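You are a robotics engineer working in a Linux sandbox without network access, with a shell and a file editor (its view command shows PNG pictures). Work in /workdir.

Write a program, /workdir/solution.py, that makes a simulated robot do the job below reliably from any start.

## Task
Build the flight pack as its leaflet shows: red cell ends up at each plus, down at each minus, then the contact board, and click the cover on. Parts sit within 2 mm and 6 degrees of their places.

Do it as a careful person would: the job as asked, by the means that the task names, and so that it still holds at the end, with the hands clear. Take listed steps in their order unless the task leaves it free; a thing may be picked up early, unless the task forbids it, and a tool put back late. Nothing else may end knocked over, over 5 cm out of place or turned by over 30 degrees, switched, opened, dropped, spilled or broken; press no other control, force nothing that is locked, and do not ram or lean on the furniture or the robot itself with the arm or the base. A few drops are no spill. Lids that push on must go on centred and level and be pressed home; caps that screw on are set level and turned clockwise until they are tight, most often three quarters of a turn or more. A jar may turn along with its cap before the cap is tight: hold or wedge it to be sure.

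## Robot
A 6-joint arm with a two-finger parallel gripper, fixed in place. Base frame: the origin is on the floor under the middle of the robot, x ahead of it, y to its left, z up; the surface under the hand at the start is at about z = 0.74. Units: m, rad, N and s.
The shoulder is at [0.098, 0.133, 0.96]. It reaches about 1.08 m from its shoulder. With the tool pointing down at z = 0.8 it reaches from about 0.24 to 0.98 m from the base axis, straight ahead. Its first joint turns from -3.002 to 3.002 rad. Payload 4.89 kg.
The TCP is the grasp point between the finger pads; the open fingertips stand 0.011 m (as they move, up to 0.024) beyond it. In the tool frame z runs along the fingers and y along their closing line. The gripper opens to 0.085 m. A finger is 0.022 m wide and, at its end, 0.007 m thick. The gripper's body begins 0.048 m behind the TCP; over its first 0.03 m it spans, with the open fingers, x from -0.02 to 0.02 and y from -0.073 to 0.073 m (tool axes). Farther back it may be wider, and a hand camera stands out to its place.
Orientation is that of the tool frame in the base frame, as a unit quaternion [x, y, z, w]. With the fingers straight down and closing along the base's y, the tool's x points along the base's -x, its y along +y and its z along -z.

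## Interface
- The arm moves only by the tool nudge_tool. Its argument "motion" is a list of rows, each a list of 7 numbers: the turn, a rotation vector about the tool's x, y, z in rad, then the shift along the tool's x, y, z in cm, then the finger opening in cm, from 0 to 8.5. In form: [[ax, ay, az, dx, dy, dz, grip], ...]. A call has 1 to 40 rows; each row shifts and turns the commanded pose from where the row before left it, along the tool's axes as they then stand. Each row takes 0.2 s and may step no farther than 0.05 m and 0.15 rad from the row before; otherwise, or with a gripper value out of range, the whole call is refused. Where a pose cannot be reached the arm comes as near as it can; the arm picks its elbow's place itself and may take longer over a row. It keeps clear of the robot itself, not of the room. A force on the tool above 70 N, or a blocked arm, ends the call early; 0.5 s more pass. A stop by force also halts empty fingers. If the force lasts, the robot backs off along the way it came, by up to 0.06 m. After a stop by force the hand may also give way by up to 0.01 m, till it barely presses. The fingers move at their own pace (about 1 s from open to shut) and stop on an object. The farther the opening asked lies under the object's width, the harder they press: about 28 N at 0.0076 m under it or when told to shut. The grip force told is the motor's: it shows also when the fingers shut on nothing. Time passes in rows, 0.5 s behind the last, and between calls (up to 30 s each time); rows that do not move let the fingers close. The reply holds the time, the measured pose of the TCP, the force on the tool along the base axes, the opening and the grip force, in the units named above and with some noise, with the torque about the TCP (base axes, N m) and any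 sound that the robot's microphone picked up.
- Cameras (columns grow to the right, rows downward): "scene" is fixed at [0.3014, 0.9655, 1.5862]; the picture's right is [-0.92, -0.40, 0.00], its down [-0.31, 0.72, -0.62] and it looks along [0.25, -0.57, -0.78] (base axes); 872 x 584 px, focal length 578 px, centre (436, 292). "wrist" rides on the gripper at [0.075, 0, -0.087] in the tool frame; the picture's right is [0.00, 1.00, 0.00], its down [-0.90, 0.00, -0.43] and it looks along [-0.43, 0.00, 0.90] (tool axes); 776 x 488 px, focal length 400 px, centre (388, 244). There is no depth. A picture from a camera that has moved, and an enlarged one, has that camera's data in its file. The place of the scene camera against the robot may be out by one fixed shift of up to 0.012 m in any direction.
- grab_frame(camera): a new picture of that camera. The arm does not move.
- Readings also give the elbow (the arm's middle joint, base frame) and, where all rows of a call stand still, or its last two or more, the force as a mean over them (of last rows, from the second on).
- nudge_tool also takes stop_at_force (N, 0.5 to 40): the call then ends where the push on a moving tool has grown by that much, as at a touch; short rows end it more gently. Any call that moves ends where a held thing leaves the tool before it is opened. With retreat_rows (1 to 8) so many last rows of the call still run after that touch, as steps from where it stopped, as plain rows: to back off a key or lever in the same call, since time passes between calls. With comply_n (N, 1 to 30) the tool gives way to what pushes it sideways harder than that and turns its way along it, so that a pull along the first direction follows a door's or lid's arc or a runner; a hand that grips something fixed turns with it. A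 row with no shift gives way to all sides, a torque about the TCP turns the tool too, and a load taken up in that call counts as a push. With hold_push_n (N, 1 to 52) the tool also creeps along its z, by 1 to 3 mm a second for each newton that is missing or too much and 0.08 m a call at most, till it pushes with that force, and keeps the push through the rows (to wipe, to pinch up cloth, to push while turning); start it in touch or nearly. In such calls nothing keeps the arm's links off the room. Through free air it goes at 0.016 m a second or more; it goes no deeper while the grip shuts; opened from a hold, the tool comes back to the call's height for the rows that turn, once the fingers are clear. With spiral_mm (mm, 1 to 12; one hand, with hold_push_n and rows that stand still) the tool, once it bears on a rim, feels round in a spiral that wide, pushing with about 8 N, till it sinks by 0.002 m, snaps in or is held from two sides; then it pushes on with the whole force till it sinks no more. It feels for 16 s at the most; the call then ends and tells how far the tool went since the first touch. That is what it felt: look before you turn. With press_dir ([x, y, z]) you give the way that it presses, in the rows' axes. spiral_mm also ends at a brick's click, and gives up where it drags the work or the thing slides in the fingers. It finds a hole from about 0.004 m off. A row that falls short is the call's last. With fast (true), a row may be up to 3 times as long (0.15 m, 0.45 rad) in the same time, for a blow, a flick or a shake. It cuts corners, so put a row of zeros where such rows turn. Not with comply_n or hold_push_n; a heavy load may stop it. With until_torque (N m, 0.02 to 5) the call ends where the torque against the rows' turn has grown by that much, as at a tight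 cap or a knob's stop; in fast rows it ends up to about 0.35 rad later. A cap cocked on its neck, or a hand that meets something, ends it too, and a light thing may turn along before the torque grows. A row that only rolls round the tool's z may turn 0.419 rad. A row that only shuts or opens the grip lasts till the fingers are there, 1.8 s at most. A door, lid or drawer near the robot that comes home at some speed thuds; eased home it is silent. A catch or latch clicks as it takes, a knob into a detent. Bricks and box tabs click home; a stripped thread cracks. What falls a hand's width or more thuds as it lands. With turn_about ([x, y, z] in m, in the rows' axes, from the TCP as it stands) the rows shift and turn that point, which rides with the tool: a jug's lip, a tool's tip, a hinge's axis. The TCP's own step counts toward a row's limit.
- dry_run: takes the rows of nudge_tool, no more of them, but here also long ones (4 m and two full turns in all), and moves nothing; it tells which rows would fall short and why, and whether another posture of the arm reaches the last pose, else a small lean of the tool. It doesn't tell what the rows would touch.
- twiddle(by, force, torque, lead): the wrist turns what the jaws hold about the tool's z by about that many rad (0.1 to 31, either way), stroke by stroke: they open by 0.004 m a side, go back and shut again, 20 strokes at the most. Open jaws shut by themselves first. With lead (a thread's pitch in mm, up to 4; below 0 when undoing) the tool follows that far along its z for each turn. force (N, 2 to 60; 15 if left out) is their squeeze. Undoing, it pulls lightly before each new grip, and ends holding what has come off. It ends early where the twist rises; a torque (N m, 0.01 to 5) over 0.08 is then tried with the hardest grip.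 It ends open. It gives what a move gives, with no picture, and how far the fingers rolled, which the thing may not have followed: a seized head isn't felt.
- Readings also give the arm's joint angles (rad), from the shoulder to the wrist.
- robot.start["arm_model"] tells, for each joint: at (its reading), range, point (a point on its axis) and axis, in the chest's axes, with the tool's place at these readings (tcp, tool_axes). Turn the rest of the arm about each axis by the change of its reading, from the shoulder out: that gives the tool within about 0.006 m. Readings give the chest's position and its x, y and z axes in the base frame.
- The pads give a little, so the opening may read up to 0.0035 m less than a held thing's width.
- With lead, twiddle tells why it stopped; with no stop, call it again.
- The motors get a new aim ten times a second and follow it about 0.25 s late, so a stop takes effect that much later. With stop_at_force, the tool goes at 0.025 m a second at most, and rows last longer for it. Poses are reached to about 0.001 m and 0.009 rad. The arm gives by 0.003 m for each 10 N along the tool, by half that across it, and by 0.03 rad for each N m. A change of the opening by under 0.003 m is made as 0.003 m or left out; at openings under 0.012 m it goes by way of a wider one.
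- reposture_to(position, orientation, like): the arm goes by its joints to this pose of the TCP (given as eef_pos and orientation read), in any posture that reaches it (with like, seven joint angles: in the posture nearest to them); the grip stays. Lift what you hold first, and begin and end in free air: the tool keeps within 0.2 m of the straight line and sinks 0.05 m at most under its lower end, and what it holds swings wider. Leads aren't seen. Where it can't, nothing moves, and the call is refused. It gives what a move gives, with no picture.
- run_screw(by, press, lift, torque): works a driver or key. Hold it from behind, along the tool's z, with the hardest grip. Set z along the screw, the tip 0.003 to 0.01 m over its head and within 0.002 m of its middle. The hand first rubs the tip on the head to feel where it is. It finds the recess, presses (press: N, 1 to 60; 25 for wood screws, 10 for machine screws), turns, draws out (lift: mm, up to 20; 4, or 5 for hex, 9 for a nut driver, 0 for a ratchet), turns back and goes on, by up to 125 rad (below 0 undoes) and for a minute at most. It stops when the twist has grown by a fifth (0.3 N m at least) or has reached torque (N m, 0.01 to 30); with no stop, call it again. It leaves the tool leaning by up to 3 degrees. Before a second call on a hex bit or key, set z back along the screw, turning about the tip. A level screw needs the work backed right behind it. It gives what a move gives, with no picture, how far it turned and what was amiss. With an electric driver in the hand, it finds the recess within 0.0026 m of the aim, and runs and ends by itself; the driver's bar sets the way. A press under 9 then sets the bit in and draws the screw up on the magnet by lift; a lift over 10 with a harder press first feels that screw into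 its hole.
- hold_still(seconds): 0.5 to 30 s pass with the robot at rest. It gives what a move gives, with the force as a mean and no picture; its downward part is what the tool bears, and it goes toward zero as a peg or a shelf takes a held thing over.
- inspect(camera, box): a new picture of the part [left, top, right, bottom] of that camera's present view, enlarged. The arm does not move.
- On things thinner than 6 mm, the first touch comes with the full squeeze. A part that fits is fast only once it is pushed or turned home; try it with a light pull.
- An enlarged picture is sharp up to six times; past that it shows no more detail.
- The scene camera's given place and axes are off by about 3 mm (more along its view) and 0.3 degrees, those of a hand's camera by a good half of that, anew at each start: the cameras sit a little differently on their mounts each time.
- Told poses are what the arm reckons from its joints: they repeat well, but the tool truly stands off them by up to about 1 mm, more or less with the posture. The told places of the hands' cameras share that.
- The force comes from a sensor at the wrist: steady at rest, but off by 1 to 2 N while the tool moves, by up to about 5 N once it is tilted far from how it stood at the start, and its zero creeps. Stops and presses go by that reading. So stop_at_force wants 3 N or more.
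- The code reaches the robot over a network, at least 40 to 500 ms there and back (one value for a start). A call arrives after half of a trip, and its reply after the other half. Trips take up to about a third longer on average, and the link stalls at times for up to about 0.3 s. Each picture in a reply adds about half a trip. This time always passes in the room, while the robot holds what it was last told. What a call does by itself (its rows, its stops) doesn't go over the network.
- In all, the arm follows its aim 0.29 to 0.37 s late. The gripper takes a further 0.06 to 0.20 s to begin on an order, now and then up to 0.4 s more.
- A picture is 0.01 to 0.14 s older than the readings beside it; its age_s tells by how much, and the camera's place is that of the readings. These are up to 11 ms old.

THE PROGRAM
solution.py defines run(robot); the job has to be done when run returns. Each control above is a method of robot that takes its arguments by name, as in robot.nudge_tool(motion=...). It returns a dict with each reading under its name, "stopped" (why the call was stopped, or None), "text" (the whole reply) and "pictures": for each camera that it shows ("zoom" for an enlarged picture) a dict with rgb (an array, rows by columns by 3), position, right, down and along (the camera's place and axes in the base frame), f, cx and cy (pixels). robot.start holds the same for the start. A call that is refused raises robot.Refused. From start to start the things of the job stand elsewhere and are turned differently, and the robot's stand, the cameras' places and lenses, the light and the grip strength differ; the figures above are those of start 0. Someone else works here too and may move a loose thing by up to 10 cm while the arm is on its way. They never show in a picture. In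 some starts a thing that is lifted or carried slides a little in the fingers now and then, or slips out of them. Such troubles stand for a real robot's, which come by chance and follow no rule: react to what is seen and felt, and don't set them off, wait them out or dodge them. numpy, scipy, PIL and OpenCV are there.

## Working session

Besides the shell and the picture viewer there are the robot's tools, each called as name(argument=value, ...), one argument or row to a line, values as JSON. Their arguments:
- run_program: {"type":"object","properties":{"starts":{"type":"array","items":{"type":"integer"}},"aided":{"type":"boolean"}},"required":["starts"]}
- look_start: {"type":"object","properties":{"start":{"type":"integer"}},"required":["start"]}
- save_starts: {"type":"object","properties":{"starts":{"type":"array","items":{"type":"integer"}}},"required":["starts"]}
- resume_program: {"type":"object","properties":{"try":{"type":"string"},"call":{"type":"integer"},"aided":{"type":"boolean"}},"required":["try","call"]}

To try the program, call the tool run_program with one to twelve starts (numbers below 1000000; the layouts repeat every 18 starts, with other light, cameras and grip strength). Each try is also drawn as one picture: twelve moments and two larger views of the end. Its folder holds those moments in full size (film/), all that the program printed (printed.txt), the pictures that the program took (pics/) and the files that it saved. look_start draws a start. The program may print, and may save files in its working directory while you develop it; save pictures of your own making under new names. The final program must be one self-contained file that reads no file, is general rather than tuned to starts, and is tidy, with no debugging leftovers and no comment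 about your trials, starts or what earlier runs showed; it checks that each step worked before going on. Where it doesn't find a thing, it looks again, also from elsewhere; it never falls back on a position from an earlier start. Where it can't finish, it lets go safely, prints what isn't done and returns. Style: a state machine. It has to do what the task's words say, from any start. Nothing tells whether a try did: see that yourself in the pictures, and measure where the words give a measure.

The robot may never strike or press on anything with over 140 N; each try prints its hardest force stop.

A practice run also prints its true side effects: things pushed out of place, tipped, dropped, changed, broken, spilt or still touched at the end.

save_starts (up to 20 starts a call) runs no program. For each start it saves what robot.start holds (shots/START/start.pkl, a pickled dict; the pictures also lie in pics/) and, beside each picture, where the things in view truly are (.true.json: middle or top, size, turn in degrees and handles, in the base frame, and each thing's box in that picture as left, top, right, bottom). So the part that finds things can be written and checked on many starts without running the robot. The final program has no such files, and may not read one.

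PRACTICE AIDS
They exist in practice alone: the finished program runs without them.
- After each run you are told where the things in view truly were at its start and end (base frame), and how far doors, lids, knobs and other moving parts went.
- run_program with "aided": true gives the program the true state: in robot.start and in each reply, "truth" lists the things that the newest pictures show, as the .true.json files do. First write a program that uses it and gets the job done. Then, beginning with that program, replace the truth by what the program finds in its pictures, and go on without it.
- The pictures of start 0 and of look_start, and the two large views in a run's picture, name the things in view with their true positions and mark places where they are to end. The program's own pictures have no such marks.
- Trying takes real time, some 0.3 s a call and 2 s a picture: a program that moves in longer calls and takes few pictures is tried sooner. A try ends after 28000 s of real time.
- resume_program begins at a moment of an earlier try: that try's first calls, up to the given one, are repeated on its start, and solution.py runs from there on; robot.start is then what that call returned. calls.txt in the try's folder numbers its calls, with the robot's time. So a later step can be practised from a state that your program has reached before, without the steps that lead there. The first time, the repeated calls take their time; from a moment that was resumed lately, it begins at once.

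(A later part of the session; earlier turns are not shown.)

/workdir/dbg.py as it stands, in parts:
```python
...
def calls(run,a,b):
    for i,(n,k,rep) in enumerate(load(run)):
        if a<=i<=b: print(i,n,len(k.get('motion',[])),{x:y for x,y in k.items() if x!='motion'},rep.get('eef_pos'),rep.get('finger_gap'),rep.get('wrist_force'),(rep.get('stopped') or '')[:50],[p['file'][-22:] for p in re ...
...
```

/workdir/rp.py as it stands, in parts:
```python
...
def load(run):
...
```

run_program(
  starts=[31,101,102,103,104,105,106,107,108,109,110,111],
  aided=true,
)

```text
start 31: the program ran to its end; ended at 647 s after 273 calls; force stops 0; side effects: none; picture: runs/019_start31/film.png
truly, at the start (base frame, m): purple lithium cell middle [0.657, 0.69, 0.775], turned -67.0 degrees; purple lithium cell middle [0.588, 0.319, 0.775], turned 124.0 degrees; purple lithium cell middle [0.614, 0.553, 0.781], turned 4.0 degrees; purple lithium cell middle [0.618, 0.499, 0.781], turned 4.0 degrees; purple lithium cell middle [0.636, 0.667, 0.75], turned 6.0 degrees; purple lithium cell middle [0.755, 0.649, 0.775], turned -112.0 degrees; purple lithium cell middle [0.685, 0.272, 0.781], turned -18.0 degrees; purple lithium cell middle [0.737, 0.255, 0.781], turned -18.0 degrees; purple lithium cell middle [0.749, 0.573, 0.775], turned 14.0 degrees; purple lithium cell middle [0.72, 0.204, 0.781], turned -18.0 degrees; purple lithium cell middle [0.652, 0.169, 0.781], turned -18.0 degrees; purple lithium cell middle [0.704, 0.153, 0.781], turned -18.0 degrees; green contact board middle [0.841, 0.518, 0.764], turned -101.0 degrees; pack cover middle [0.862, 0.28, 0.767], turned -80.0 degrees; green cell stand middle [0.694, 0.212, 0.752],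 turned -108.0 degrees; green signal lead middle [0.802, 0.04, 0.743]
truly, at the end (base frame, m): pack cover middle [0.747, 0.41, 0.807], turned -90.0 degrees; cell case middle [0.747, 0.41, 0.782], turned -90.0 degrees; contact board rest middle [0.841, 0.518, 0.748], turned -101.0 degrees; white cell stand middle [0.641, 0.555, 0.752], turned -86.0 degrees; green cell stand middle [0.694, 0.212, 0.752], turned -108.0 degrees; flight pack leaflet middle [1.068, 0.378, 0.873], turned -98.0 degrees; green signal plug middle [0.911, 0.062, 0.746], turned -90.0 degrees; green signal lead middle [0.802, 0.04, 0.743]
LOOK_CLOSELY: something has come to stand near the cell
   [171 nudge_tool] stopped in row 22: the held thing left the tool; the commanded pose is now the measured one | None
CARRY: the cell is not in the fingers
SPIRAL -1.4 None
   [269 nudge_tool] None | snap
The pack is built.

start 101: the program ran to its end; ended at 452 s after 225 calls; force stops 0; side effects: none; picture: runs/019_start101/film.png
truly, at the start (base frame, m): purple lithium cell middle [0.711, 0.701, 0.775], turned 133.0 degrees; purple lithium cell middle [0.539, 0.305, 0.775], turned 139.0 degrees; purple lithium cell middle [0.524, 0.606, 0.781], turned 0.0 degrees; purple lithium cell middle [0.524, 0.552, 0.781], turned 0.0 degrees; purple lithium cell middle [0.597, 0.729, 0.775], turned 37.0 degrees; purple lithium cell middle [0.699, 0.64, 0.775], turned 17.0 degrees; purple lithium cell middle [0.562, 0.238, 0.781], turned -1.0 degrees; purple lithium cell middle [0.616, 0.237, 0.781], turned -1.0 degrees; purple lithium cell middle [0.684, 0.549, 0.775], turned 173.0 degrees; purple lithium cell middle [0.726, 0.274, 0.775], turned -69.0 degrees; purple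 lithium cell middle [0.561, 0.13, 0.781], turned -1.0 degrees; purple lithium cell middle [0.615, 0.129, 0.781], turned -1.0 degrees; green contact board middle [0.778, 0.454, 0.758], turned 65.0 degrees; pack cover middle [0.793, 0.243, 0.767], turned -90.0 degrees; green cell stand middle [0.589, 0.183, 0.752], turned -91.0 degrees; green signal lead middle [0.702, 0.04, 0.743]
truly, at the end (base frame, m): pack cover middle [0.647, 0.409, 0.807], turned -90.0 degrees; cell case middle [0.647, 0.409, 0.782], turned -90.0 degrees; contact board rest middle [0.749, 0.532, 0.748], turned -90.0 degrees; flight pack leaflet middle [0.96, 0.437, 0.873], turned -93.0 degrees; white cell stand middle [0.551, 0.606, 0.752], turned -90.0 degrees; green cell stand middle [0.589, 0.183, 0.752], turned -91.0 degrees; green signal lead middle [0.702, 0.04, 0.743]; green signal plug middle [0.811, 0.062, 0.746], turned -90.0 degrees
   [221 nudge_tool] None | snap
The pack is built.

start 102: the program ran to its end; ended at 489 s after 250 calls; force stops 0; side effects: none; picture: runs/019_start102/film.png
truly, at the start (base frame, m): purple lithium cell middle [0.459, 0.748, 0.775], turned -55.0 degrees; purple lithium cell middle [0.454, 0.345, 0.775], turned 65.0 degrees; purple lithium cell middle [0.473, 0.566, 0.781], turned 1.0 degrees; purple lithium cell middle [0.474, 0.512, 0.781], turned 1.0 degrees; purple lithium cell middle [0.54, 0.71, 0.775], turned -61.0 degrees; purple lithium cell middle [0.625, 0.739, 0.775], turned -97.0 degrees; purple lithium cell middle [0.581, 0.257, 0.781], turned -29.0 degrees; purple lithium cell middle [0.628, 0.231, 0.781], turned -29.0 degrees; purple lithium cell middle [0.594, 0.625, 0.775], turned 134.0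 degrees; purple lithium cell middle [0.627, 0.191, 0.781], turned 67.0 degrees; purple lithium cell middle [0.528, 0.162, 0.781], turned -29.0 degrees; purple lithium cell middle [0.575, 0.136, 0.781], turned -29.0 degrees; green contact board middle [0.721, 0.556, 0.759], turned -80.0 degrees; pack cover middle [0.714, 0.334, 0.767], turned 84.0 degrees; white cell stand middle [0.5, 0.566, 0.752], turned -89.0 degrees; cell case middle [0.597, 0.41, 0.782], turned -90.0 degrees
truly, at the end (base frame, m): pack cover middle [0.598, 0.41, 0.807], turned -90.0 degrees; cell case middle [0.598, 0.41, 0.782], turned -90.0 degrees; contact board rest middle [0.681, 0.535, 0.748], turned -85.0 degrees; white cell stand middle [0.5, 0.566, 0.752], turned -89.0 degrees; green cell stand middle [0.578, 0.197, 0.752], turned -119.0 degrees; flight pack leaflet middle [0.915, 0.381, 0.873], turned -93.0 degrees; green signal plug middle [0.761, 0.062, 0.746], turned -90.0 degrees; green signal lead middle [0.652, 0.04, 0.743]
GRASP: the fingers met something on the way to the cover
   [246 nudge_tool] None | snap
The pack is built.

start 103: the program ran to its end; ended at 691 s after 312 calls; force stops 0; side effects: none; picture: runs/019_start103/film.png
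truly, at the start (base frame, m): purple lithium cell middle [0.657, 0.69, 0.775], turned -67.0 degrees; purple lithium cell middle [0.588, 0.319, 0.775], turned 124.0 degrees; purple lithium cell middle [0.614, 0.553, 0.781], turned 4.0 degrees; purple lithium cell middle [0.618, 0.499, 0.781], turned 4.0 degrees; purple lithium cell middle [0.636, 0.667, 0.75], turned 6.0 degrees; purple lithium cell middle [0.755, 0.649, 0.775], turned -112.0 degrees; purple lithium cell middle [0.685, 0.272, 0.781], turned -18.0 degrees; purple lithium cell middle [0.737, 0.255, 0.781], turned -18.0 degrees; purple lithium cell middle [0.749, 0.573, 0.775], turned 14.0 degrees; purple lithium cell middle [0.72, 0.204, 0.781], turned -18.0 degrees; purple lithium cell middle [0.652, 0.169, 0.781], turned -18.0 degrees; purple lithium cell middle [0.704, 0.153, 0.781], turned -18.0 degrees; green contact board middle [0.841, 0.518, 0.764], turned -101.0 degrees; pack cover middle [0.862, 0.28, 0.767], turned -80.0 degrees; green cell stand middle [0.694, 0.212, 0.752], turned -108.0 degrees; green signal lead middle [0.802, 0.04, 0.743]
truly, at the end (base frame, m): pack cover middle [0.747, 0.41, 0.807], turned -90.0 degrees; cell case middle [0.747, 0.41, 0.782], turned -90.0 degrees; contact board rest middle [0.841, 0.518, 0.748], turned -101.0 degrees; white cell stand middle [0.641, 0.555, 0.752], turned -86.0 degrees; green cell stand middle [0.694, 0.212, 0.752], turned -108.0 degrees; flight pack leaflet middle [1.068, 0.378, 0.873], turned -98.0 degrees; green signal plug middle [0.911, 0.062, 0.746], turned -90.0 degrees; green signal lead middle [0.802, 0.04, 0.743]
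   [72 nudge_tool] stopped in row 5: the held thing left the tool; the commanded pose is now the measured one | None
CARRY: the cell is not in the fingers
LOOK_CLOSELY: something has come to stand near the cell
   [229 nudge_tool] stopped in row 4: the held thing left the tool; the commanded pose is now the measured one | None
CARRY: the cell is not in the fingers
   [308 nudge_tool] None | snap
The pack is built.

start 104: the program ran to its end; ended at 494 s after 233 calls; force stops 0; side effects: none; picture: runs/019_start104/film.png
truly, at the start (base frame, m): purple lithium cell middle [0.605, 0.665, 0.775], turned 14.0 degrees; purple lithium cell middle [0.462, 0.205, 0.775], turned 161.0 degrees; purple lithium cell middle [0.463, 0.596, 0.781], turned -9.0 degrees; purple lithium cell middle [0.455, 0.542, 0.781], turned -9.0 degrees; purple lithium cell middle [0.661, 0.707, 0.775], turned -158.0 degrees; purple lithium cell middle [0.609, 0.568, 0.775], turned -3.0 degrees; purple lithium cell middle [0.536, 0.233, 0.781], turned 9.0 degrees; purple lithium cell middle [0.59, 0.242, 0.781], turned 9.0 degrees; purple lithium cell middle [0.502, 0.47, 0.775], turned -10.0 degrees; purple lithium cell middle [0.653, 0.213, 0.75], turned 101.0 degrees; purple lithium cell middle [0.554, 0.126, 0.781], turned 9.0 degrees; purple lithium cell middle [0.607, 0.135, 0.781], turned 9.0 degrees; green contact board middle [0.728, 0.534, 0.764], turned -105.0 degrees; pack cover middle [0.732, 0.296, 0.767], turned -92.0 degrees; green cell stand middle [0.572, 0.184, 0.752], turned -81.0 degrees; cell case middle [0.597, 0.41, 0.782], turned -90.0 degrees
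truly, at the end (base frame, m): pack cover middle [0.597, 0.41, 0.807], turned -90.0 degrees; cell case middle [0.597, 0.41, 0.782], turned -90.0 degrees; contact board rest middle [0.728, 0.534, 0.748], turned -105.0 degrees; flight pack leaflet middle [0.913, 0.414, 0.873], turned -85.0 degrees; white cell stand middle [0.49, 0.591, 0.752], turned -99.0 degrees; green cell stand middle [0.572, 0.184, 0.752], turned -81.0 degrees; green signal plug middle [0.761, 0.062, 0.746], turned -90.0 degrees; green signal lead middle [0.652, 0.04, 0.743]
   [229 nudge_tool] None | snap
The pack is built.

start 105: the program ran to its end; ended at 524 s after 263 calls; force stops 0; side effects: none; picture: runs/019_start105/film.png
truly, at the start (base frame, m): purple lithium cell middle [0.429, 0.603, 0.781], turned -34.0 degrees; purple lithium cell middle [0.526, -0.02, 0.775], turned 12.0 degrees; purple lithium cell middle [0.451, 0.53, 0.781], turned 3.0 degrees; purple lithium cell middle [0.454, 0.476, 0.781], turned 3.0 degrees; purple lithium cell middle [0.538, 0.649, 0.75], turned -19.0 degrees; purple lithium cell middle [0.538, 0.417, 0.775], turned 2.0 degrees; purple lithium cell middle [0.51, 0.151, 0.781], turned 0.0 degrees; purple lithium cell middle [0.564, 0.151, 0.781], turned 0.0 degrees; purple lithium cell middle [0.634, 0.477, 0.775], turned -32.0 degrees; purple lithium cell middle [0.508, 0.206, 0.775], turned 172.0 degrees; purple lithium cell middle [0.51, 0.043, 0.781], turned 0.0 degrees; purple lithium cell middle [0.564, 0.043, 0.781], turned 0.0 degrees; green contact board middle [0.702, 0.435, 0.764], turned -90.0 degrees; pack cover middle [0.686, 0.211, 0.767], turned -97.0 degrees
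truly, at the end (base frame, m): pack cover middle [0.597, 0.31, 0.807], turned -90.0 degrees; cell case middle [0.597, 0.31, 0.782], turned -90.0 degrees; contact board rest middle [0.702, 0.435, 0.748], turned -90.0 degrees; flight pack leaflet middle [0.899, 0.368, 0.873], turned -74.0 degrees; green cell stand middle [0.537, 0.097, 0.752], turned -90.0 degrees; white cell stand middle [0.478, 0.532, 0.752], turned -87.0 degrees; green signal plug middle [0.761, -0.038, 0.746], turned -90.0 degrees; green signal lead middle [0.652, -0.06, 0.743]
LOOK_CLOSELY: something has come to stand near the contact board
   [259 nudge_tool] None | snap
The pack is built.

start 106: the program ran to its end; ended at 546 s after 254 calls; force stops 0; side effects: none; picture: runs/019_start106/film.png
truly, at the start (base frame, m): purple lithium cell middle [0.532, 0.726, 0.781], turned 3.0 degrees; purple lithium cell middle [0.498, 0.299, 0.775], turned -178.0 degrees; purple lithium cell middle [0.535, 0.672, 0.781], turned 3.0 degrees; purple lithium cell middle [0.538, 0.618, 0.781], turned 3.0 degrees; purple lithium cell middle [0.701, 0.663, 0.764], turned 64.0 degrees; purple lithium cell middle [0.651, 0.693, 0.751], turned 119.0 degrees; purple lithium cell middle [0.56, 0.301, 0.781], turned 0.0 degrees; purple lithium cell middle [0.614, 0.301, 0.781], turned 0.0 degrees; purple lithium cell middle [0.594, 0.509, 0.775], turned 81.0 degrees; purple lithium cell middle [0.662, 0.279, 0.775], turned 110.0 degrees; purple lithium cell middle [0.56, 0.193, 0.781], turned 0.0 degrees; purple lithium cell middle [0.614, 0.193, 0.781], turned 0.0 degrees; green contact board middle [0.732, 0.599, 0.764], turned 84.0 degrees; pack cover middle [0.744, 0.329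, 0.767], turned -100.0 degrees
truly, at the end (base frame, m): pack cover middle [0.648, 0.46, 0.807], turned -90.0 degrees; cell case middle [0.648, 0.46, 0.782], turned -90.0 degrees; contact board rest middle [0.751, 0.624, 0.748], turned -89.0 degrees; flight pack leaflet middle [0.935, 0.49, 0.873], turned -100.0 degrees; green cell stand middle [0.587, 0.247, 0.752], turned -90.0 degrees; white cell stand middle [0.562, 0.674, 0.752], turned -87.0 degrees; green signal plug middle [0.811, 0.112, 0.746], turned -90.0 degrees; green signal lead middle [0.702, 0.09, 0.743]
   [250 nudge_tool] None | snap
The pack is built.

start 107: the program ran to its end; ended at 468 s after 224 calls; force stops 0; side effects: none; picture: runs/019_start107/film.png
truly, at the start (base frame, m): purple lithium cell middle [0.509, 0.601, 0.775], turned -167.0 degrees; purple lithium cell middle [0.54, 0.21, 0.775], turned 28.0 degrees; purple lithium cell middle [0.606, 0.717, 0.781], turned -5.0 degrees; purple lithium cell middle [0.601, 0.663, 0.781], turned -5.0 degrees; purple lithium cell middle [0.664, 0.767, 0.781], turned -5.0 degrees; purple lithium cell middle [0.678, 0.677, 0.781], turned 61.0 degrees; purple lithium cell middle [0.602, 0.304, 0.781], turned 2.0 degrees; purple lithium cell middle [0.656, 0.306, 0.781], turned 2.0 degrees; purple lithium cell middle [0.543, 0.452, 0.775], turned 107.0 degrees; purple lithium cell middle [0.658, 0.252, 0.781], turned 2.0 degrees; purple lithium cell middle [0.607, 0.196, 0.781], turned 2.0 degrees; purple lithium cell middle [0.66, 0.198, 0.781], turned 2.0 degrees; green contact board middle [0.82, 0.622, 0.748], turned 105.0 degrees; pack cover middle [0.805, 0.347, 0.767], turned -79.0 degrees; green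 cell stand middle [0.631, 0.251, 0.752], turned -88.0 degrees; cell case middle [0.647, 0.46, 0.782], turned -90.0 degrees
truly, at the end (base frame, m): pack cover middle [0.648, 0.46, 0.807], turned -90.0 degrees; cell case middle [0.648, 0.46, 0.782], turned -90.0 degrees; contact board rest middle [0.77, 0.578, 0.748], turned -72.0 degrees; green cell stand middle [0.631, 0.251, 0.752], turned -88.0 degrees; flight pack leaflet middle [0.983, 0.453, 0.873], turned -93.0 degrees; white cell stand middle [0.632, 0.715, 0.752], turned -95.0 degrees; green signal plug middle [0.811, 0.112, 0.746], turned -90.0 degrees; green signal lead middle [0.702, 0.09, 0.743]
   [220 nudge_tool] None | snap
The pack is built.

start 108: the program ran to its end; ended at 639 s after 278 calls; force stops 0; side effects: none; picture: runs/019_start108/film.png
truly, at the start (base frame, m): purple lithium cell middle [0.532, 0.769, 0.775], turned 100.0 degrees; purple lithium cell middle [0.445, 0.129, 0.775], turned 6.0 degrees; purple lithium cell middle [0.463, 0.599, 0.781], turned -7.0 degrees; purple lithium cell middle [0.457, 0.545, 0.781], turned -7.0 degrees; purple lithium cell middle [0.541, 0.664, 0.781], turned 172.0 degrees; purple lithium cell middle [0.686, 0.619, 0.775], turned 20.0 degrees; purple lithium cell middle [0.51, 0.251, 0.781], turned 0.0 degrees; purple lithium cell middle [0.564, 0.251, 0.781], turned 0.0 degrees; purple lithium cell middle [0.479, 0.466, 0.775], turned -96.0 degrees; purple lithium cell middle [0.638, 0.254, 0.775], turned -154.0 degrees; purple lithium cell middle [0.51, 0.143, 0.781], turned 0.0 degrees; purple lithium cell middle [0.564, 0.143, 0.781], turned 0.0 degrees; green contact board middle [0.704, 0.486,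 0.764], turned 116.0 degrees; pack cover middle [0.706, 0.271, 0.767], turned -87.0 degrees; white cell stand middle [0.49, 0.596, 0.752], turned -97.0 degrees; cell case middle [0.597, 0.41, 0.782], turned -90.0 degrees
truly, at the end (base frame, m): pack cover middle [0.598, 0.41, 0.807], turned -90.0 degrees; cell case middle [0.598, 0.41, 0.782], turned -90.0 degrees; contact board rest middle [0.704, 0.515, 0.748], turned -90.0 degrees; flight pack leaflet middle [0.902, 0.446, 0.873], turned -92.0 degrees; white cell stand middle [0.49, 0.596, 0.752], turned -97.0 degrees; green cell stand middle [0.537, 0.197, 0.752], turned -90.0 degrees; green signal plug middle [0.761, 0.062, 0.746], turned -90.0 degrees; green signal lead middle [0.652, 0.04, 0.743]
   [125 nudge_tool] stopped in row 5: the held thing left the tool; the commanded pose is now the measured one | None
CARRY: the cell is not in the fingers
   [208 nudge_tool] stopped in row 5: the held thing left the tool; the commanded pose is now the measured one | None
CARRY: the cell is not in the fingers
   [274 nudge_tool] None | snap
The pack is built.

start 109: the program ran to its end; ended at 750 s after 318 calls; force stops 0; side effects: none; picture: runs/019_start109/film.png
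truly, at the start (base frame, m): purple lithium cell middle [0.436, 0.603, 0.775], turned 58.0 degrees; purple lithium cell middle [0.451, 0.185, 0.775], turned 177.0 degrees; purple lithium cell middle [0.542, 0.655, 0.781], turned -10.0 degrees; purple lithium cell middle [0.532, 0.602, 0.781], turned -10.0 degrees; purple lithium cell middle [0.579, 0.716, 0.781], turned 112.0 degrees; purple lithium cell middle [0.652, 0.652, 0.753], turned -115.0 degrees; purple lithium cell middle [0.51, 0.251, 0.781], turned 0.0 degrees; purple lithium cell middle [0.564, 0.251, 0.781], turned 0.0 degrees; purple lithium cell middle [0.511, 0.514, 0.775], turned -21.0 degrees; purple lithium cell middle [0.532, 0.311, 0.775], turned 132.0 degrees; purple lithium cell middle [0.51, 0.143, 0.781], turned 0.0 degrees; purple lithium cell middle [0.564, 0.143, 0.781], turned 0.0 degrees; green contact board middle [0.724, 0.533, 0.759], turned 82.0 degrees; pack cover middle [0.696, 0.231, 0.767], turned -98.0 degrees; green cell stand middle [0.537, 0.197, 0.752], turned -90.0 degrees; cell case middle [0.597, 0.41, 0.782], turned -90.0 degrees
truly, at the end (base frame, m): pack cover middle [0.598, 0.409, 0.807], turned -90.0 degrees; cell case middle [0.598, 0.409, 0.782], turned -90.0 degrees; contact board rest middle [0.687, 0.562, 0.748], turned -94.0 degrees; flight pack leaflet middle [0.91, 0.485, 0.873], turned -99.0 degrees; green cell stand middle [0.537, 0.197, 0.752], turned -90.0 degrees; white cell stand middle [0.568, 0.65, 0.752], turned -100.0 degrees; green signal plug middle [0.761, 0.062, 0.746], turned -90.0 degrees; green signal lead middle [0.652, 0.04, 0.743]
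INSERT_CELL: the cell did not get over its place
CARRY: the cell did not get to its place
INSERT_CELL: the cell did not get over its place
CARRY: the cell did not get to its place
SPIRAL 46.7 None
INSERT_CELL: the cell did not go into its place
MEASURE: the cell can't be made out in the fingers
LOOK_CLOSELY: the cell is not where it was
   [314 nudge_tool] None | snap
The pack is built.

start 110: the program ran to its end; ended at 478 s after 217 calls; force stops 0; side effects: none; picture: runs/019_start110/film.png
truly, at the start (base frame, m): purple lithium cell middle [0.57, 0.745, 0.775], turned 68.0 degrees; purple lithium cell middle [0.562, 0.239, 0.775], turned -103.0 degrees; purple lithium cell middle [0.556, 0.578, 0.781], turned -7.0 degrees; purple lithium cell middle [0.549, 0.524, 0.781], turned -7.0 degrees; purple lithium cell middle [0.699, 0.608, 0.775], turned -66.0 degrees; purple lithium cell middle [0.609, 0.571, 0.781], turned -7.0 degrees; purple lithium cell middle [0.61, 0.251, 0.781], turned 0.0 degrees; purple lithium cell middle [0.664, 0.251, 0.781], turned 0.0 degrees; purple lithium cell middle [0.587, 0.447, 0.775], turned -92.0 degrees; purple lithium cell middle [0.745, 0.227, 0.775], turned 157.0 degrees; purple lithium cell middle [0.61, 0.143, 0.781], turned 0.0 degrees; purple lithium cell middle [0.664, 0.143, 0.781], turned 0.0 degrees; green contact board middle [0.83, 0.542, 0.764], turned 94.0 degrees; pack cover middle [0.834, 0.226, 0.767], turned -90.0 degrees; white cell stand middle [0.582, 0.575, 0.752], turned -97.0 degrees; cell case middle [0.697, 0.41, 0.782], turned -90.0 degrees
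truly, at the end (base frame, m): pack cover middle [0.697, 0.41, 0.807], turned -90.0 degrees; cell case middle [0.697, 0.41, 0.782], turned -90.0 degrees; contact board rest middle [0.813, 0.518, 0.748], turned -64.0 degrees; white cell stand middle [0.582, 0.575, 0.752], turned -97.0 degrees; green cell stand middle [0.637, 0.197, 0.752], turned -90.0 degrees; flight pack leaflet middle [1.037, 0.408, 0.873], turned -95.0 degrees; green signal plug middle [0.861, 0.062, 0.746], turned -90.0 degrees; green signal lead middle [0.752, 0.04, 0.743]
   [213 nudge_tool] None | snap
The pack is built.

start 111: the program ran to its end; ended at 726 s after 374 calls; force stops 0; side effects: none; picture: runs/019_start111/film.png
truly, at the start (base frame, m): purple lithium cell middle [0.526, 0.642, 0.781], turned 88.0 degrees; purple lithium cell middle [0.487, 0.205, 0.775], turned 128.0 degrees; purple lithium cell middle [0.505, 0.561, 0.781], turned 13.0 degrees; purple lithium cell middle [0.517, 0.509, 0.781], turned 13.0 degrees; purple lithium cell middle [0.587, 0.683, 0.775], turned 67.0 degrees; purple lithium cell middle [0.696, 0.624, 0.775], turned 95.0 degrees; purple lithium cell middle [0.569, 0.162, 0.781], turned -3.0 degrees; purple lithium cell middle [0.623, 0.159, 0.781], turned -3.0 degrees; purple lithium cell middle [0.583, 0.543, 0.781], turned 163.0 degrees; purple lithium cell middle [0.621, 0.105, 0.781], turned -3.0 degrees; purple lithium cell middle [0.564, 0.054, 0.781], turned -3.0 degrees; purple lithium cell middle [0.618, 0.051, 0.781], turned -3.0 degrees; green contact board middle [0.77, 0.485, 0.764], turned -87.0 degrees; pack cover middle [0.742, 0.18, 0.767], turned -95.0 degrees; cell case middle [0.647, 0.36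, 0.782], turned -90.0 degrees; green cell stand middle [0.594, 0.107, 0.752], turned -93.0 degrees
truly, at the end (base frame, m): pack cover middle [0.648, 0.36, 0.807], turned -90.0 degrees; cell case middle [0.648, 0.36, 0.782], turned -90.0 degrees; contact board rest middle [0.77, 0.485, 0.748], turned -87.0 degrees; flight pack leaflet middle [0.97, 0.283, 0.873], turned -106.0 degrees; white cell stand middle [0.532, 0.567, 0.752], turned -77.0 degrees; green cell stand middle [0.594, 0.107, 0.752], turned -93.0 degrees; green signal plug middle [0.811, 0.012, 0.746], turned -90.0 degrees; green signal lead middle [0.702, -0.01, 0.743]
   [56 nudge_tool] stopped in row 10: the held thing left the tool; the commanded pose is now the measured one | thud
CARRY: the cell is not in the fingers
   [163 nudge_tool] stopped in row 5: the held thing left the tool; the commanded pose is now the measured one | None
CARRY: the cell is not in the fingers
LOOK_CLOSELY: the cell is not where it was
LOOK_CLOSELY: something has come to stand near the contact board
   [334 nudge_tool] stopped in row 6: the held thing left the tool; the commanded pose is now the measured one | None
CARRY: the cover is not in the fingers
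   [370 nudge_tool] None | snap
The pack is built.
```

```bash
cd /workdir && python3 chk.py 019; grep -n -B3 -A6 -E "INSERT_CELL:|CARRY:|SPIRAL" runs/019_start109/notes.txt | cut -c1-260
```

```text
019_start101 ++--++--++-- ([0.0, 0.0, 40.0], -90.0, 0) ([0.0, 0.0, 25.0], -90.0, 0) maxerr [1.2 1.7 2.7] held 0.558 close 0.667 spir 0 surveys 1 The pack is built.
019_start102 ++--++--++-- ([-1.0, 0.0, 40.0], -90.0, 0) ([0.0, 0.0, 25.0], -90.0, 0) maxerr [1.6 1.4 2. ] held 0.538 close 0.604 spir 0 surveys 2 The pack is built.
019_start103 ++--++--++-- ([0.0, 0.0, 40.0], -90.0, 0) ([0.0, 0.0, 25.0], -90.0, 0) maxerr [1.5 2.  2.3] held 0.577 close 0.688 spir 0 surveys 4 The pack is built.
019_start104 ++--++--++-- ([1.0, -1.0, 40.0], -90.0, 0) ([0.0, 0.0, 25.0], -90.0, 0) maxerr [0.7 1.7 2.6] held 0.706 close 0.688 spir 0 surveys 1 The pack is built.
019_start105 ++--++--++-- ([1.0, 0.0, 40.0], -90.0, 0) ([0.0, 0.0, 25.0], -90.0, 0) maxerr [0.7 0.9 2.4] held 0.767 close 0.646 spir 0 surveys 2 The pack is built.
019_start106 ++--++--++-- ([-1.0, 0.0, 40.0], -90.0, 0) ([0.0, 0.0, 25.0], -90.0, 0) maxerr [0.8 0.9 2.4] held 0.659 close 0.688 spir 0 surveys 1 The pack is built.
019_start107 ++--++--++-- ([0.0, 0.0, 40.0], -90.0, 0) ([0.0, 0.0, 25.0], -90.0, 0) maxerr [1.6 1.1 2. ] held 0.679 close 0.688 spir 0 surveys 1 The pack is built.
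019_start108 ++--++--++-- ([0.0, 0.0, 40.0], -90.0, 0) ([0.0, 0.0, 25.0], -90.0, 0) maxerr [0.8 0.9 2.4] held 0.673 close 0.667 spir 0 surveys 3 The pack is built.
019_start109 ++--++--++-- ([-1.0, 1.0, 40.0], -90.0, 0) ([0.0, 0.0, 25.0], -90.0, 0) maxerr [ 1.4  3.  22.2] held 0.163 close 0.0 spir 1 surveys 2 The pack is built.
019_start110 ++--++--++-- ([0.0, 1.0, 40.0], -90.0, 0) ([0.0, 0.0, 25.0], -90.0, 0) maxerr [0.9 1.5 2.7] held 0.717 close 0.636 spir 0 surveys 1 The pack is built.
019_start111 ++--++--++-- ([-1.0, 0.0, 40.0], -90.0, 0) ([0.0, 0.0, 25.0], -90.0, 0) maxerr [0.9 1.2 2.8] held 0.725 close 0.0 spir 0 surveys 6 The pack is built.
019_start31 ++--++--++-- ([0.0, -1.0, 40.0], -90.0, 0) ([0.0, 0.0, 25.0], -90.0, 0) maxerr [1.1 1.8 2.2] held 0.66 close 0.688 spir 1 surveys 3 The pack is built.
11-case [596.6 410.6] 1
12-#53 PLAN INSERT_CELL 1  [0.435 0.604 0.776] [0. 0. 1.] 0.316 0.021 [ 0.  0. -1.]
13-  close 0.864 [ 0.335 -0.239 -0.028] <err [-0.2  0.5  0.7] tilt 0.0 0> grip 20.9 [-0.5  0.1  0.1]
14:<err [-0.2 -0.1 -0.1] tilt 0.7 0>   held 0.84 [ 0.364  0.457 -0.685] [-0.842 -0.191  0.011] INSERT_CELL: the cell did not get over its place
15:CARRY: the cell did not get to its place
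16-set down -1.2 [-0.3 -0.1 -0.1]
17-#66 PLAN INSERT_CELL 1  [0.477 0.492 0.775] [0. 0. 1.] 0.316 0.021 [ 0.  0. -1.]
18-  close 0.841 [-1.1 -0.7  0.1] <err [-0.2  0.5  0.1] tilt 0.0 0> grip 20.3 [-0.3 -0.1  0.4]
19:<err [-0.3  1.3 -0.3] tilt 0.1 0>   held 0.78 [-0.003  0.516 -0.534] [-0.02  -0.175 -0.002] INSERT_CELL: the cell did not get over its place
20:CARRY: the cell did not get to its place
21-set down 0.021 [-0.2  0.1 -0.3]
22-#79 PLAN INSERT_CELL 1  [0.477 0.492 0.775] [0. 0. 1.] 0.316 0.021 [ 0.  0. -1.]
23-  close 0.864 [-0.3 -3.1 -0. ] <err [ 0.5  0.1 -0. ] tilt 0.0 0> grip 20.9 [-0.2  0.3  0.8]
24-<err [-0.2  1.4 -0.8] tilt 0.3 0>   held 0.9 [-0.167  0.637 -0.723] [-0.133  0.294  0.   ] hover [ 0.8  0.2 50.8] lowered 49.5 20.7 [-0.4 -0.3 -0.3]
25:SPIRAL 46.7 None
26:INSERT_CELL: the cell did not go into its place
27-<err [ -0.7   3.  -22.2] tilt 1.0 0>   held 0.163 [-0.1  1.8  1.1] [1.6 0.1 0. ] MEASURE: the cell can't be made out in the fingers
28-set down -0.252 [-0.5  0.2 -0.4]
29-#98 PLAN INSERT_CELL 1  [0.477 0.492 0.775] [0. 0. 1.] 0.316 0.021 [ 0.  0. -1.]
30-  close 0.0 [-0.853 -0.127 -0.001] LOOK_CLOSELY: the cell is not where it was
31-case [597.2 410.6] 2
32-survey 10 2 True True
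```

```bash
cd /workdir && cat dbg.py; grep -n -B6 -A3 -E "SPIRAL" runs/019_start31/notes.txt | cut -c1-260;  grep -n -B3 -A12 -E "GRASP:" runs/019_start102/notes.txt | cut -c1-260
```

```text
"""replay a logged run through the present sol.py up to a call; returns the job"""
from rp import *
import io,contextlib,sys
def replay(run,upto,quiet=True,hook=None):
    r=Replay(run); r.log=r.log[:upto+1]; job=Job(r)
    if hook: hook(job,r)
    out=io.StringIO()
    try:
        with contextlib.redirect_stdout(out if quiet else sys.stdout): job.run()
    except Replay.End: pass
    if 'DIVERGED' in out.getvalue(): print(out.getvalue()[-600:])
    return job,r
def calls(run,a,b):
    for i,(n,k,rep) in enumerate(load(run)):
        if a<=i<=b: print(i,n,len(k.get('motion',[])),{x:y for x,y in k.items() if x!='motion'},rep.get('eef_pos'),rep.get('finger_gap'),rep.get('wrist_force'),(rep.get('stopped') or '')[:50],[p['file'][-22:] for p in rep['pictures'].values()])
def events(run): return pickle.load(open('runs/%s/events.pkl'%run,'rb'))
def view_at(log,i,mount,shift,turn_):
    cam=Camera(); cam.mount=Pose(*mount); cam.told_shift=shift; cam.told_turn=turn_
    pic=list(log[i][2]['pictures'].values())[0]; v=View(pic,cam)
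    gap=next(log[k][2]['finger_gap'] for k in range(i,-1,-1) if log[k][2].get('finger_gap') is not None)
    for c in hand_parts(gap)[:FINGER_PARTS]: v.hide(v.tool.world(c),int(v.focal*0.015))
    v.truth=log[i][2].get('truth'); return v
def world(run,k=-1):
    """a Job with the bench as of survey k of a run"""
    log=load(run); e=[e for e in events(run) if e[0]=='survey'][k]
    _,a,b,case,seated,inp,mount,sh,tu=e
    views=[view_at(log,i,mount,sh,tu) for i in range(a,b) if log[i][2]['pictures']]
    job=Job(Replay(run)); bench=job.bench=Bench(Pose(*case)); bench.seated=dict(seated)
    if inp: bench.in_pack=[Board(bench.case@Board.in_pack)]
    it=iter(views); job.look_at=lambda *a,**k: next(it)
    try: job.survey()
    except StopIteration: print('needs more views')
    return job,views
def show_terrain(job,out='tmp/a.png',scale=1.2):
    h=job.bench.terrain().heights; im=cv2.applyColorMap(np.clip((h-BENCH_Z)/0.09*255,0,255).astype(np.uint8),cv2.COLORMAP_TURBO)
    cv2.imwrite(out,cv2.resize(im[::-1,::-1],None,fx=scale,fy=scale,interpolation=cv2.INTER_NEAREST))
59-  close 0.688 [ 0.323 -0.71  -0.075] <err [-0.5 -0.1  1.4] tilt 180.0 180> grip 20.9 [ 0.1 -0.5  1.6]
60-<err [-0.3  0.9 -1.1] tilt 179.8 180>   held 0.723 [0.2 1.2 1.8] [0.144 0.062 0.003] hover [-0.3 -0.  49.4] lowered 19.4 19.1 [ 0.4 -0.1  1. ]
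61-case [746.7 410.8] 12
62-#235 PLAN LAY_BOARD None  [0.84  0.52  0.759] [0.011 0.003 1.   ] 1.8 0.0 [ 0.292 -0.064 -0.954]
63-  close 0.924 [ 0.019 -0.502 -0.037] <err [-0.6  1.1 -2.2] tilt 1.8 0> grip 50.0 [-0.1 -0.7  1.9]
64-<err [-0.7 -0.2 -2. ] tilt 0.8 2>   held 0.861 [-0.29  -0.38  -0.167] [0.981 0.359 0.037] hover [ 0.2  0.4 15.3] lowered 7.7 -3.0 [-0.7 -2.  -1.1]
65:SPIRAL -1.4 None
66-contact board 0.942 [ 1.2 -0.3 -0.5] [1.1 0.2 0.3]
67-#251 PLAN FIT_COVER None  [0.862 0.281 0.794] [ 0.018 -0.002  1.   ] 0.018 0.0 [-0.018  0.002 -1.   ]
68-  close 0.965 [ 0.165 -0.208  0.211] <err [-0.4  1.2  0.1] tilt 0.4 0> grip 58.0 [ 0.1 -1.4  2.3]
55-<err [ 1.6 -0.4 -1.8] tilt 0.2 0>   held 0.725 [ 0.203  0.802 -0.316] [-0.282 -0.008 -0.072] hover [-0.3 -0.  14.7] lowered -0.533 -3.0 [1.3 1.5 5.2]
56-contact board 0.843 [-0.058 -0.591 -0.172] [ 1.4 -0.  -0.2]
57-#203 PLAN FIT_COVER None  [0.715 0.334 0.795] [ 0.02  -0.002  1.   ] 0.302 0.0 [-0.02   0.002 -1.   ]
58:  close 0.976 [ 0.228 -0.345 -0.228] <err [ 0.9 -0.4  0.7] tilt 0.1 0> GRASP: the fingers met something on the way to the cover
59-contact board 0.896 [ 0.221 -0.433 -0.416] [ 1.3  0.2 -0.2]
60-survey 0 0 False True
61-#227 PLAN FIT_COVER None  [0.719 0.251 0.795] [ 0.02  -0.005  1.   ] 0.303 0.0 [-0.02   0.005 -1.   ]
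62-  close 0.927 [-0.319 -0.549 -0.23 ] <err [ 0.2 -1.   0.4] tilt 0.3 0> grip 58.0 [-0.5  0.3  0.5]
63-<err [ 0.4 -1.3  1.2] tilt 0.4 0>   held 0.955 [-0.016  0.287  0.05 ] [ 0.091 -0.3    0.107] hover [ 0.7 -0.2 47.5] lowered 1.8 -3.0 [-0.2  1.   1.9]
64-cover 0.986 [0.1 0.4 1.6] [-0.507  0.027 -0.131]
65-
66-   [246 nudge_tool] None | snap
67-pressed -0.356 [-6.3 -3.2 38.6] snap
68-cover 0.972 [-0.013  0.663  0.744] [-0.284  0.07  -0.138]
69-The pack is built.
```

```bash
cd /workdir && python3 - <<'E'
from dbg import *
calls('019_start109',53,99)
log=load('019_start109')
for i in (59,60,61,62,73,74): print(i,log[i][2]['text'][:700], log[i][1].get('motion',[None])[-3:])
E
```

```text
53 nudge_tool 14 {} [0.4353, 0.6343, 0.8836] 0.0348 [-0.5, 0.0, 0.4]  []
54 grab_frame 0 {'camera': 'wrist'} None None None  ['109/pics/071_wrist.png']
55 nudge_tool 3 {} [0.4356, 0.6043, 0.888] 0.0348 [-0.1, -0.2, 0.3]  []
56 nudge_tool 15 {'stop_at_force': 6.0} [0.4362, 0.6043, 0.8144] 0.0348 [-0.1, 0.0, 0.2]  []
57 nudge_tool 1 {} [0.4361, 0.6043, 0.8145] 0.0209 [-0.5, 0.1, 0.1]  []
58 nudge_tool 11 {} [0.6085, 0.4735, 0.9138] 0.0209 [-0.4, 0.2, -0.6]  []
59 inspect 0 {'camera': 'wrist', 'box': [282, 167, 495, 446]} None None None  ['t109/pics/077_zoom.png']
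60 nudge_tool 1 {} [0.6083, 0.472, 0.9138] 0.0209 [-0.2, -0.4, -0.9]  []
61 nudge_tool 4 {} [0.6091, 0.4731, 0.8814] 0.0203 [-1.5, 0.0, 26.0]  []
62 nudge_tool 4 {} [0.6088, 0.4699, 0.9009] 0.0203 [-0.5, 0.3, -0.4]  []
63 nudge_tool 10 {} [0.4764, 0.4927, 0.8452] 0.0203 [-0.3, 0.2, -0.3]  []
64 nudge_tool 7 {'stop_at_force': 6.0} [0.4766, 0.4925, 0.8133] 0.0203 [-0.3, -0.1, -0.1]  []
65 nudge_tool 1 {} [0.4766, 0.4925, 0.8134] 0.0325 [-0.9, 0.2, 0.5]  []
66 nudge_tool 8 {} [0.4769, 0.5225, 0.8831] 0.0357 [-0.2, 0.1, 0.1]  []
67 grab_frame 0 {'camera': 'wrist'} None None None  ['109/pics/087_wrist.png']
68 nudge_tool 3 {} [0.4753, 0.4923, 0.8885] 0.0357 [-0.4, 0.2, 0.1]  []
69 nudge_tool 15 {'stop_at_force': 6.0} [0.4755, 0.4919, 0.8154] 0.0357 [-0.1, 0.2, 0.4]  []
70 nudge_tool 1 {} [0.4756, 0.4919, 0.8153] 0.0203 [-0.3, -0.1, 0.4]  []
71 nudge_tool 10 {} [0.6088, 0.472, 0.9152] 0.0203 [-0.4, 0.0, -0.5]  []
72 inspect 0 {'camera': 'wrist', 'box': [281, 166, 492, 443]} None None None  ['t109/pics/094_zoom.png']
73 nudge_tool 1 {} [0.6086, 0.4722, 0.9163] 0.0203 [-0.3, 0.4, -0.4]  []
74 nudge_tool 4 {} [0.6096, 0.473, 0.8834] 0.0203 [-2.8, -1.0, 25.5]  []
75 nudge_tool 4 {} [0.6077, 0.4707, 0.9021] 0.0203 [-0.3, -0.2, -0.5]  []
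76 nudge_tool 10 {} [0.4777, 0.492, 0.8458] 0.0203 [-0.4, 0.1, -0.2]  []
77 nudge_tool 7 {'stop_at_force': 6.0} [0.4774, 0.4919, 0.8158] 0.0203 [-0.2, 0.1, -0.3]  []
78 nudge_tool 1 {} [0.4774, 0.492, 0.8146] 0.0325 [-0.2, 0.2, 0.4]  []
79 nudge_tool 7 {} [0.4764, 0.5224, 0.8825] 0.0357 [-0.1, 0.1, 0.4]  []
80 grab_frame 0 {'camera': 'wrist'} None None None  ['109/pics/103_wrist.png']
81 nudge_tool 3 {} [0.4764, 0.4893, 0.8875] 0.0357 [0.0, 0.3, 0.3]  []
82 nudge_tool 15 {'stop_at_force': 6.0} [0.4764, 0.4896, 0.8146] 0.0357 [0.0, 0.1, 0.6]  []
83 nudge_tool 1 {} [0.4764, 0.4896, 0.8147] 0.0209 [-0.2, 0.3, 0.8]  []
84 nudge_tool 10 {} [0.6082, 0.4722, 0.9143] 0.0209 [-0.7, 0.2, -0.6]  []
85 inspect 0 {'camera': 'wrist', 'box': [281, 167, 493, 444]} None None None  ['t109/pics/109_zoom.png']
86 nudge_tool 1 {} [0.6081, 0.4714, 0.9154] 0.0209 [-0.4, 0.2, -0.6]  []
87 nudge_tool 4 {} [0.6088, 0.4723, 0.8812] 0.0209 [-2.7, -0.1, 22.4]  []
88 nudge_tool 1 {} [0.6095, 0.472, 0.8703] 0.0209 [-2.6, -0.1, 25.2]  []
89 nudge_tool 1 {} [0.6093, 0.4722, 0.8703] 0.0209 [-1.3, 0.0, 23.7]  []
90 nudge_tool 1 {} [0.6087, 0.472, 0.8702] 0.0209 [-0.2, 0.1, 23.5]  []
91 nudge_tool 7 {'stop_at_force': 6.0} [0.6096, 0.4724, 0.869] 0.0209 [-0.4, -0.3, -0.3] stopped in row 3: the force on the tool changed by []
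92 nudge_tool 10 {'hold_push_n': 8.0, 'press_dir': [-0.004207047554841154, 0.01274117255196544, 0.9999099775844184], 'spiral_mm': 4} [0.6092, 0.4721, 0.8661] 0.0209 [0.7, 0.7, 7.8]  []
93 nudge_tool 5 {} [0.6075, 0.4717, 0.9133] 0.0209 [0.0, 0.1, -0.5]  []
94 inspect 0 {'camera': 'wrist', 'box': [282, 168, 492, 444]} None None None  ['t109/pics/120_zoom.png']
95 nudge_tool 10 {} [0.4764, 0.4918, 0.845] 0.0209 [0.1, 0.0, -0.4]  []
96 nudge_tool 7 {'stop_at_force': 6.0} [0.477, 0.4912, 0.8152] 0.0209 [-0.5, 0.2, -0.4]  []
97 nudge_tool 1 {} [0.477, 0.4913, 0.8153] 0.0325 [-0.4, 0.4, 0.3]  []
98 nudge_tool 7 {} [0.4771, 0.5218, 0.8823] 0.0357 [-0.5, 0.1, 0.4]  []
99 grab_frame 0 {'camera': 'wrist'} None None None  ['109/pics/126_wrist.png']
59 1.75 times; it has an f, cx and cy of its own [None]
60 time_s: 139.4
eef_pos: [0.6083, 0.472, 0.9138]
orientation: [-0.706, 0.708, 0.006, 0.002]
wrist_force: [-0.2, -0.4, -0.9]
wrist_torque: [0.05, -0.04, -0.03]
finger_gap: 0.0209
gripper_force: 36.6
joint angles: [0.52, 0.623, 0.0, 1.339, 1.962, 1.559, -1.047]
elbow: [0.2719, 0.129, 1.3051]
joints allow a turn about the tool's z of: [4.014, -1.92]
chest position: [0.0, 0.0, 0.96]
chest axes: [[1.0, 0.0, 0.0], [0.0, 1.0, 0.0], [0.0, 0.0, 1.0]] [[-0.0033823177402782095, -0.01468642815425762, 0.00012749385736599833, 0.12858720109120148, 0.02303678481122562, -0.06781124148527162, 1.0000000000000002]]
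61 time_s: 141.2
eef_pos: [0.6091, 0.4731, 0.8814]
orientation: [-0.706, 0.708, 0.007, 0.006]
wrist_force: [-1.5, 0.0, 26.0]
wrist_torque: [0.02, 0.11, 0.0]
finger_gap: 0.0203
gripper_force: 36.9
joint angles: [0.52, 0.656, 0.0, 1.375, 2.039, 1.555, -1.049]
elbow: [0.282, 0.1348, 1.2969]
joints allow a turn about the tool's z of: [4.014, -1.92]
chest position: [-0.0005, -0.0003, 0.96]
chest axes: [[1.0, 0.0, 0.0005], [0.0, 1.0, 0.0004], [-0.0005, -0.0004, 1.0]] [[0.0, 0.0, 0.0, 0.01035629364201096, -0.007119201784877571, 1.147582599705943, 1.0000000000000002], [-2.5512544784796786e-19, -1.3444061382139607e-19, -3.385529984243289e-16, 0.01035629364201096, -0.007119201784866469, 1.1475825997059652, 1.0000000000000002], [0.0, 0.0, 0.0, 0.01035629364201096, -0.007119201784866469, 1.147582599705954, 1.0000000000000002]]
62 time_s: 143.8
eef_pos: [0.6088, 0.4699, 0.9009]
orientation: [-0.706, 0.708, 0.004, -0.002]
wrist_force: [-0.5, 0.3, -0.4]
wrist_torque: [-0.03, -0.07, -0.01]
finger_gap: 0.0203
gripper_force: 37.4
joint angles: [0.52, 0.635, 0.0, 1.349, 1.979, 1.564, -1.047]
elbow: [0.2759, 0.1311, 1.3019]
joints allow a turn about the tool's z of: [4.014, -1.92]
chest position: [0.0, 0.0, 0.96]
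chest axes: [[1.0, 0.0, 0.0], [0.0, 1.0, 0.0], [0.0, 0.0, 1.0]] [[0.0, 0.0, 0.0, -0.030515162520616812, 0.002390741786162387, -1.6595981601222443, 1.0000000000000002], [-6.263863060724114e-17, 1.867287452881684e-17, -4.3534027040518325e-17, 0.0, 0.0, 0.0, 1.0000000000000002], [-0.004760618484020996, 0.009360245033223007, 0.00020829252899722849, 0.1483785137716631, 0.026904111929826335, 0.007678418227619055, 1.0000000000000002]]
73 time_s: 168.1
eef_pos: [0.6086, 0.4722, 0.9163]
orientation: [-0.706, 0.708, 0.003, -0.005]
wrist_force: [-0.3, 0.4, -0.4]
wrist_torque: [-0.08, -0.07, -0.01]
finger_gap: 0.0203
gripper_force: 37.0
joint angles: [0.524, 0.628, 0.0, 1.319, 1.936, 1.567, -1.044]
elbow: [0.273, 0.1311, 1.3041]
joints allow a turn about the tool's z of: [4.014, -1.92]
chest position: [0.0, 0.0, 0.96]
chest axes: [[1.0, 0.0, 0.0], [0.0, 1.0, 0.0], [0.0, 0.0, 1.0]] [[-0.003046771212716874, -0.0003331806506387816, -3.9091280742874785e-05, 0.05299214605182234, -0.012595361567435681, -0.053359593282997775, 1.0000000000000002]]
74 time_s: 169.9
eef_pos: [0.6096, 0.473, 0.8834]
orientation: [-0.706, 0.708, 0.002, 0.0]
wrist_force: [-2.8, -1.0, 25.5]
wrist_torque: [-0.01, 0.07, -0.03]
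finger_gap: 0.0203
gripper_force: 37.0
joint angles: [0.524, 0.66, 0.0, 1.361, 2.019, 1.566, -1.044]
elbow: [0.282, 0.1362, 1.296]
joints allow a turn about the tool's z of: [4.014, -1.92]
chest position: [-0.0005, -0.0003, 0.96]
chest axes: [[1.0, 0.0, 0.0005], [0.0, 1.0, 0.0004], [-0.0005, -0.0004, 1.0]] [[2.775519885074793e-17, 4.8354757554311785e-17, 1.9208314133340575e-19, -0.001250071877478831, -0.008381220295328173, 1.1499688527219831, 1.0000000000000002], [2.775519885074793e-17, 4.759583369442572e-17, 1.873421308973818e-19, -0.00125007187747328, -0.008381220295328173, 1.149968852721972, 1.0000000000000002], [2.688784888666206e-17, 4.770424213777174e-17, 1.9003138519676641e-19, -0.001250071877478831, -0.008381220295339276, 1.1499688527219831, 1.0000000000000002]]
```

```bash
cd /workdir && head -14 runs/019_start109/notes.txt | cut -c1-260; python3 - <<'E'
from dbg import *
calls('019_start109',36,53)
E
```

```text
case [596.8 410.2 790. ] 0.865
survey 12 1 True True
#25 PLAN INSERT_CELL 0  [0.531 0.311 0.776] [0. 0. 1.] 0.0 0.0 [ 0.  0. -1.]
  close 0.864 [ 0.565 -0.237 -0.024] <err [-0.7 -0.2  0.5] tilt 0.0 0> grip 20.9 [-0.2  0.2  0.8]
<err [ 0.6  0.3 -1.2] tilt 0.3 0>   held 0.88 [ 0.1  0.9 -1.2] [-0.221 -0.164  0.001] hover [-0.   0.2 49.7] lowered 0.535 1.0 [-0.3  0.  -0.4]
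case [597.  409.5] 1
#39 PLAN INSERT_CELL 1  [0.51  0.514 0.775] [0. 0. 1.] 0.316 0.021 [ 0.  0. -1.]
  close 0.841 [0.257 0.176 0.009] <err [-0.4  0.4  0.1] tilt 0.0 0> grip 20.9 [-0.2  0.   0.8]
<err [-0.5  0.7 -0.4] tilt 0.4 0>   held 1.0 [ 0.051  0.391 -0.402] [-0.39  -0.067 -0.   ] hover [-0.2 -0.2 50.1] lowered 22.3 21.7 [ 0.   0.3 -0.1]
  socket 1 0.286 0.0
case [596.6 410.6] 1
#53 PLAN INSERT_CELL 1  [0.435 0.604 0.776] [0. 0. 1.] 0.316 0.021 [ 0.  0. -1.]
  close 0.864 [ 0.335 -0.239 -0.028] <err [-0.2  0.5  0.7] tilt 0.0 0> grip 20.9 [-0.5  0.1  0.1]
<err [-0.2 -0.1 -0.1] tilt 0.7 0>   held 0.84 [ 0.364  0.457 -0.685] [-0.842 -0.191  0.011] INSERT_CELL: the cell did not get over its place
36 nudge_tool 1 {} [0.584, 0.4706, 0.8195] 0.0275 [-0.4, 0.0, 0.7]  []
37 nudge_tool 16 {} [0.6242, 0.4106, 0.9067] 0.0275 [-0.5, 0.2, 0.0]  []
38 inspect 0 {'camera': 'wrist', 'box': [71, 42, 699, 292]} None None None  ['t109/pics/050_zoom.png']
39 nudge_tool 14 {} [0.5104, 0.5445, 0.8824] 0.0348 [-0.1, -0.1, 0.1]  []
40 grab_frame 0 {'camera': 'wrist'} None None None  ['109/pics/053_wrist.png']
41 nudge_tool 3 {} [0.5104, 0.5145, 0.8878] 0.0348 [-0.2, 0.0, -0.2]  []
42 nudge_tool 15 {'stop_at_force': 6.0} [0.5105, 0.5151, 0.814] 0.0348 [-0.3, 0.3, 0.4]  []
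43 nudge_tool 1 {} [0.5105, 0.5151, 0.8141] 0.0209 [-0.2, 0.0, 0.8]  []
44 nudge_tool 8 {} [0.6095, 0.4713, 0.9138] 0.0209 [-0.4, -0.2, -0.6]  []
45 inspect 0 {'camera': 'wrist', 'box': [281, 167, 494, 446]} None None None  ['t109/pics/059_zoom.png']
46 nudge_tool 1 {} [0.6092, 0.4712, 0.9147] 0.0209 [-0.5, -0.6, -0.2]  []
47 nudge_tool 4 {} [0.609, 0.4713, 0.8687] 0.0209 [-0.3, -0.1, -0.1]  []
48 nudge_tool 1 {} [0.6092, 0.4704, 0.8685] 0.0209 [-0.2, 0.0, -0.4]  []
49 nudge_tool 6 {'stop_at_force': 6.0} [0.609, 0.4706, 0.8407] 0.0209 [0.0, 0.3, -0.1]  []
50 nudge_tool 1 {} [0.6089, 0.4706, 0.8407] 0.0275 [-0.2, -0.1, 0.3]  []
51 nudge_tool 15 {} [0.624, 0.4097, 0.9075] 0.0275 [-0.2, -0.1, 0.1]  []
52 inspect 0 {'camera': 'wrist', 'box': [72, 43, 697, 291]} None None None  ['t109/pics/068_zoom.png']
53 nudge_tool 14 {} [0.4353, 0.6343, 0.8836] 0.0348 [-0.5, 0.0, 0.4]  []
```

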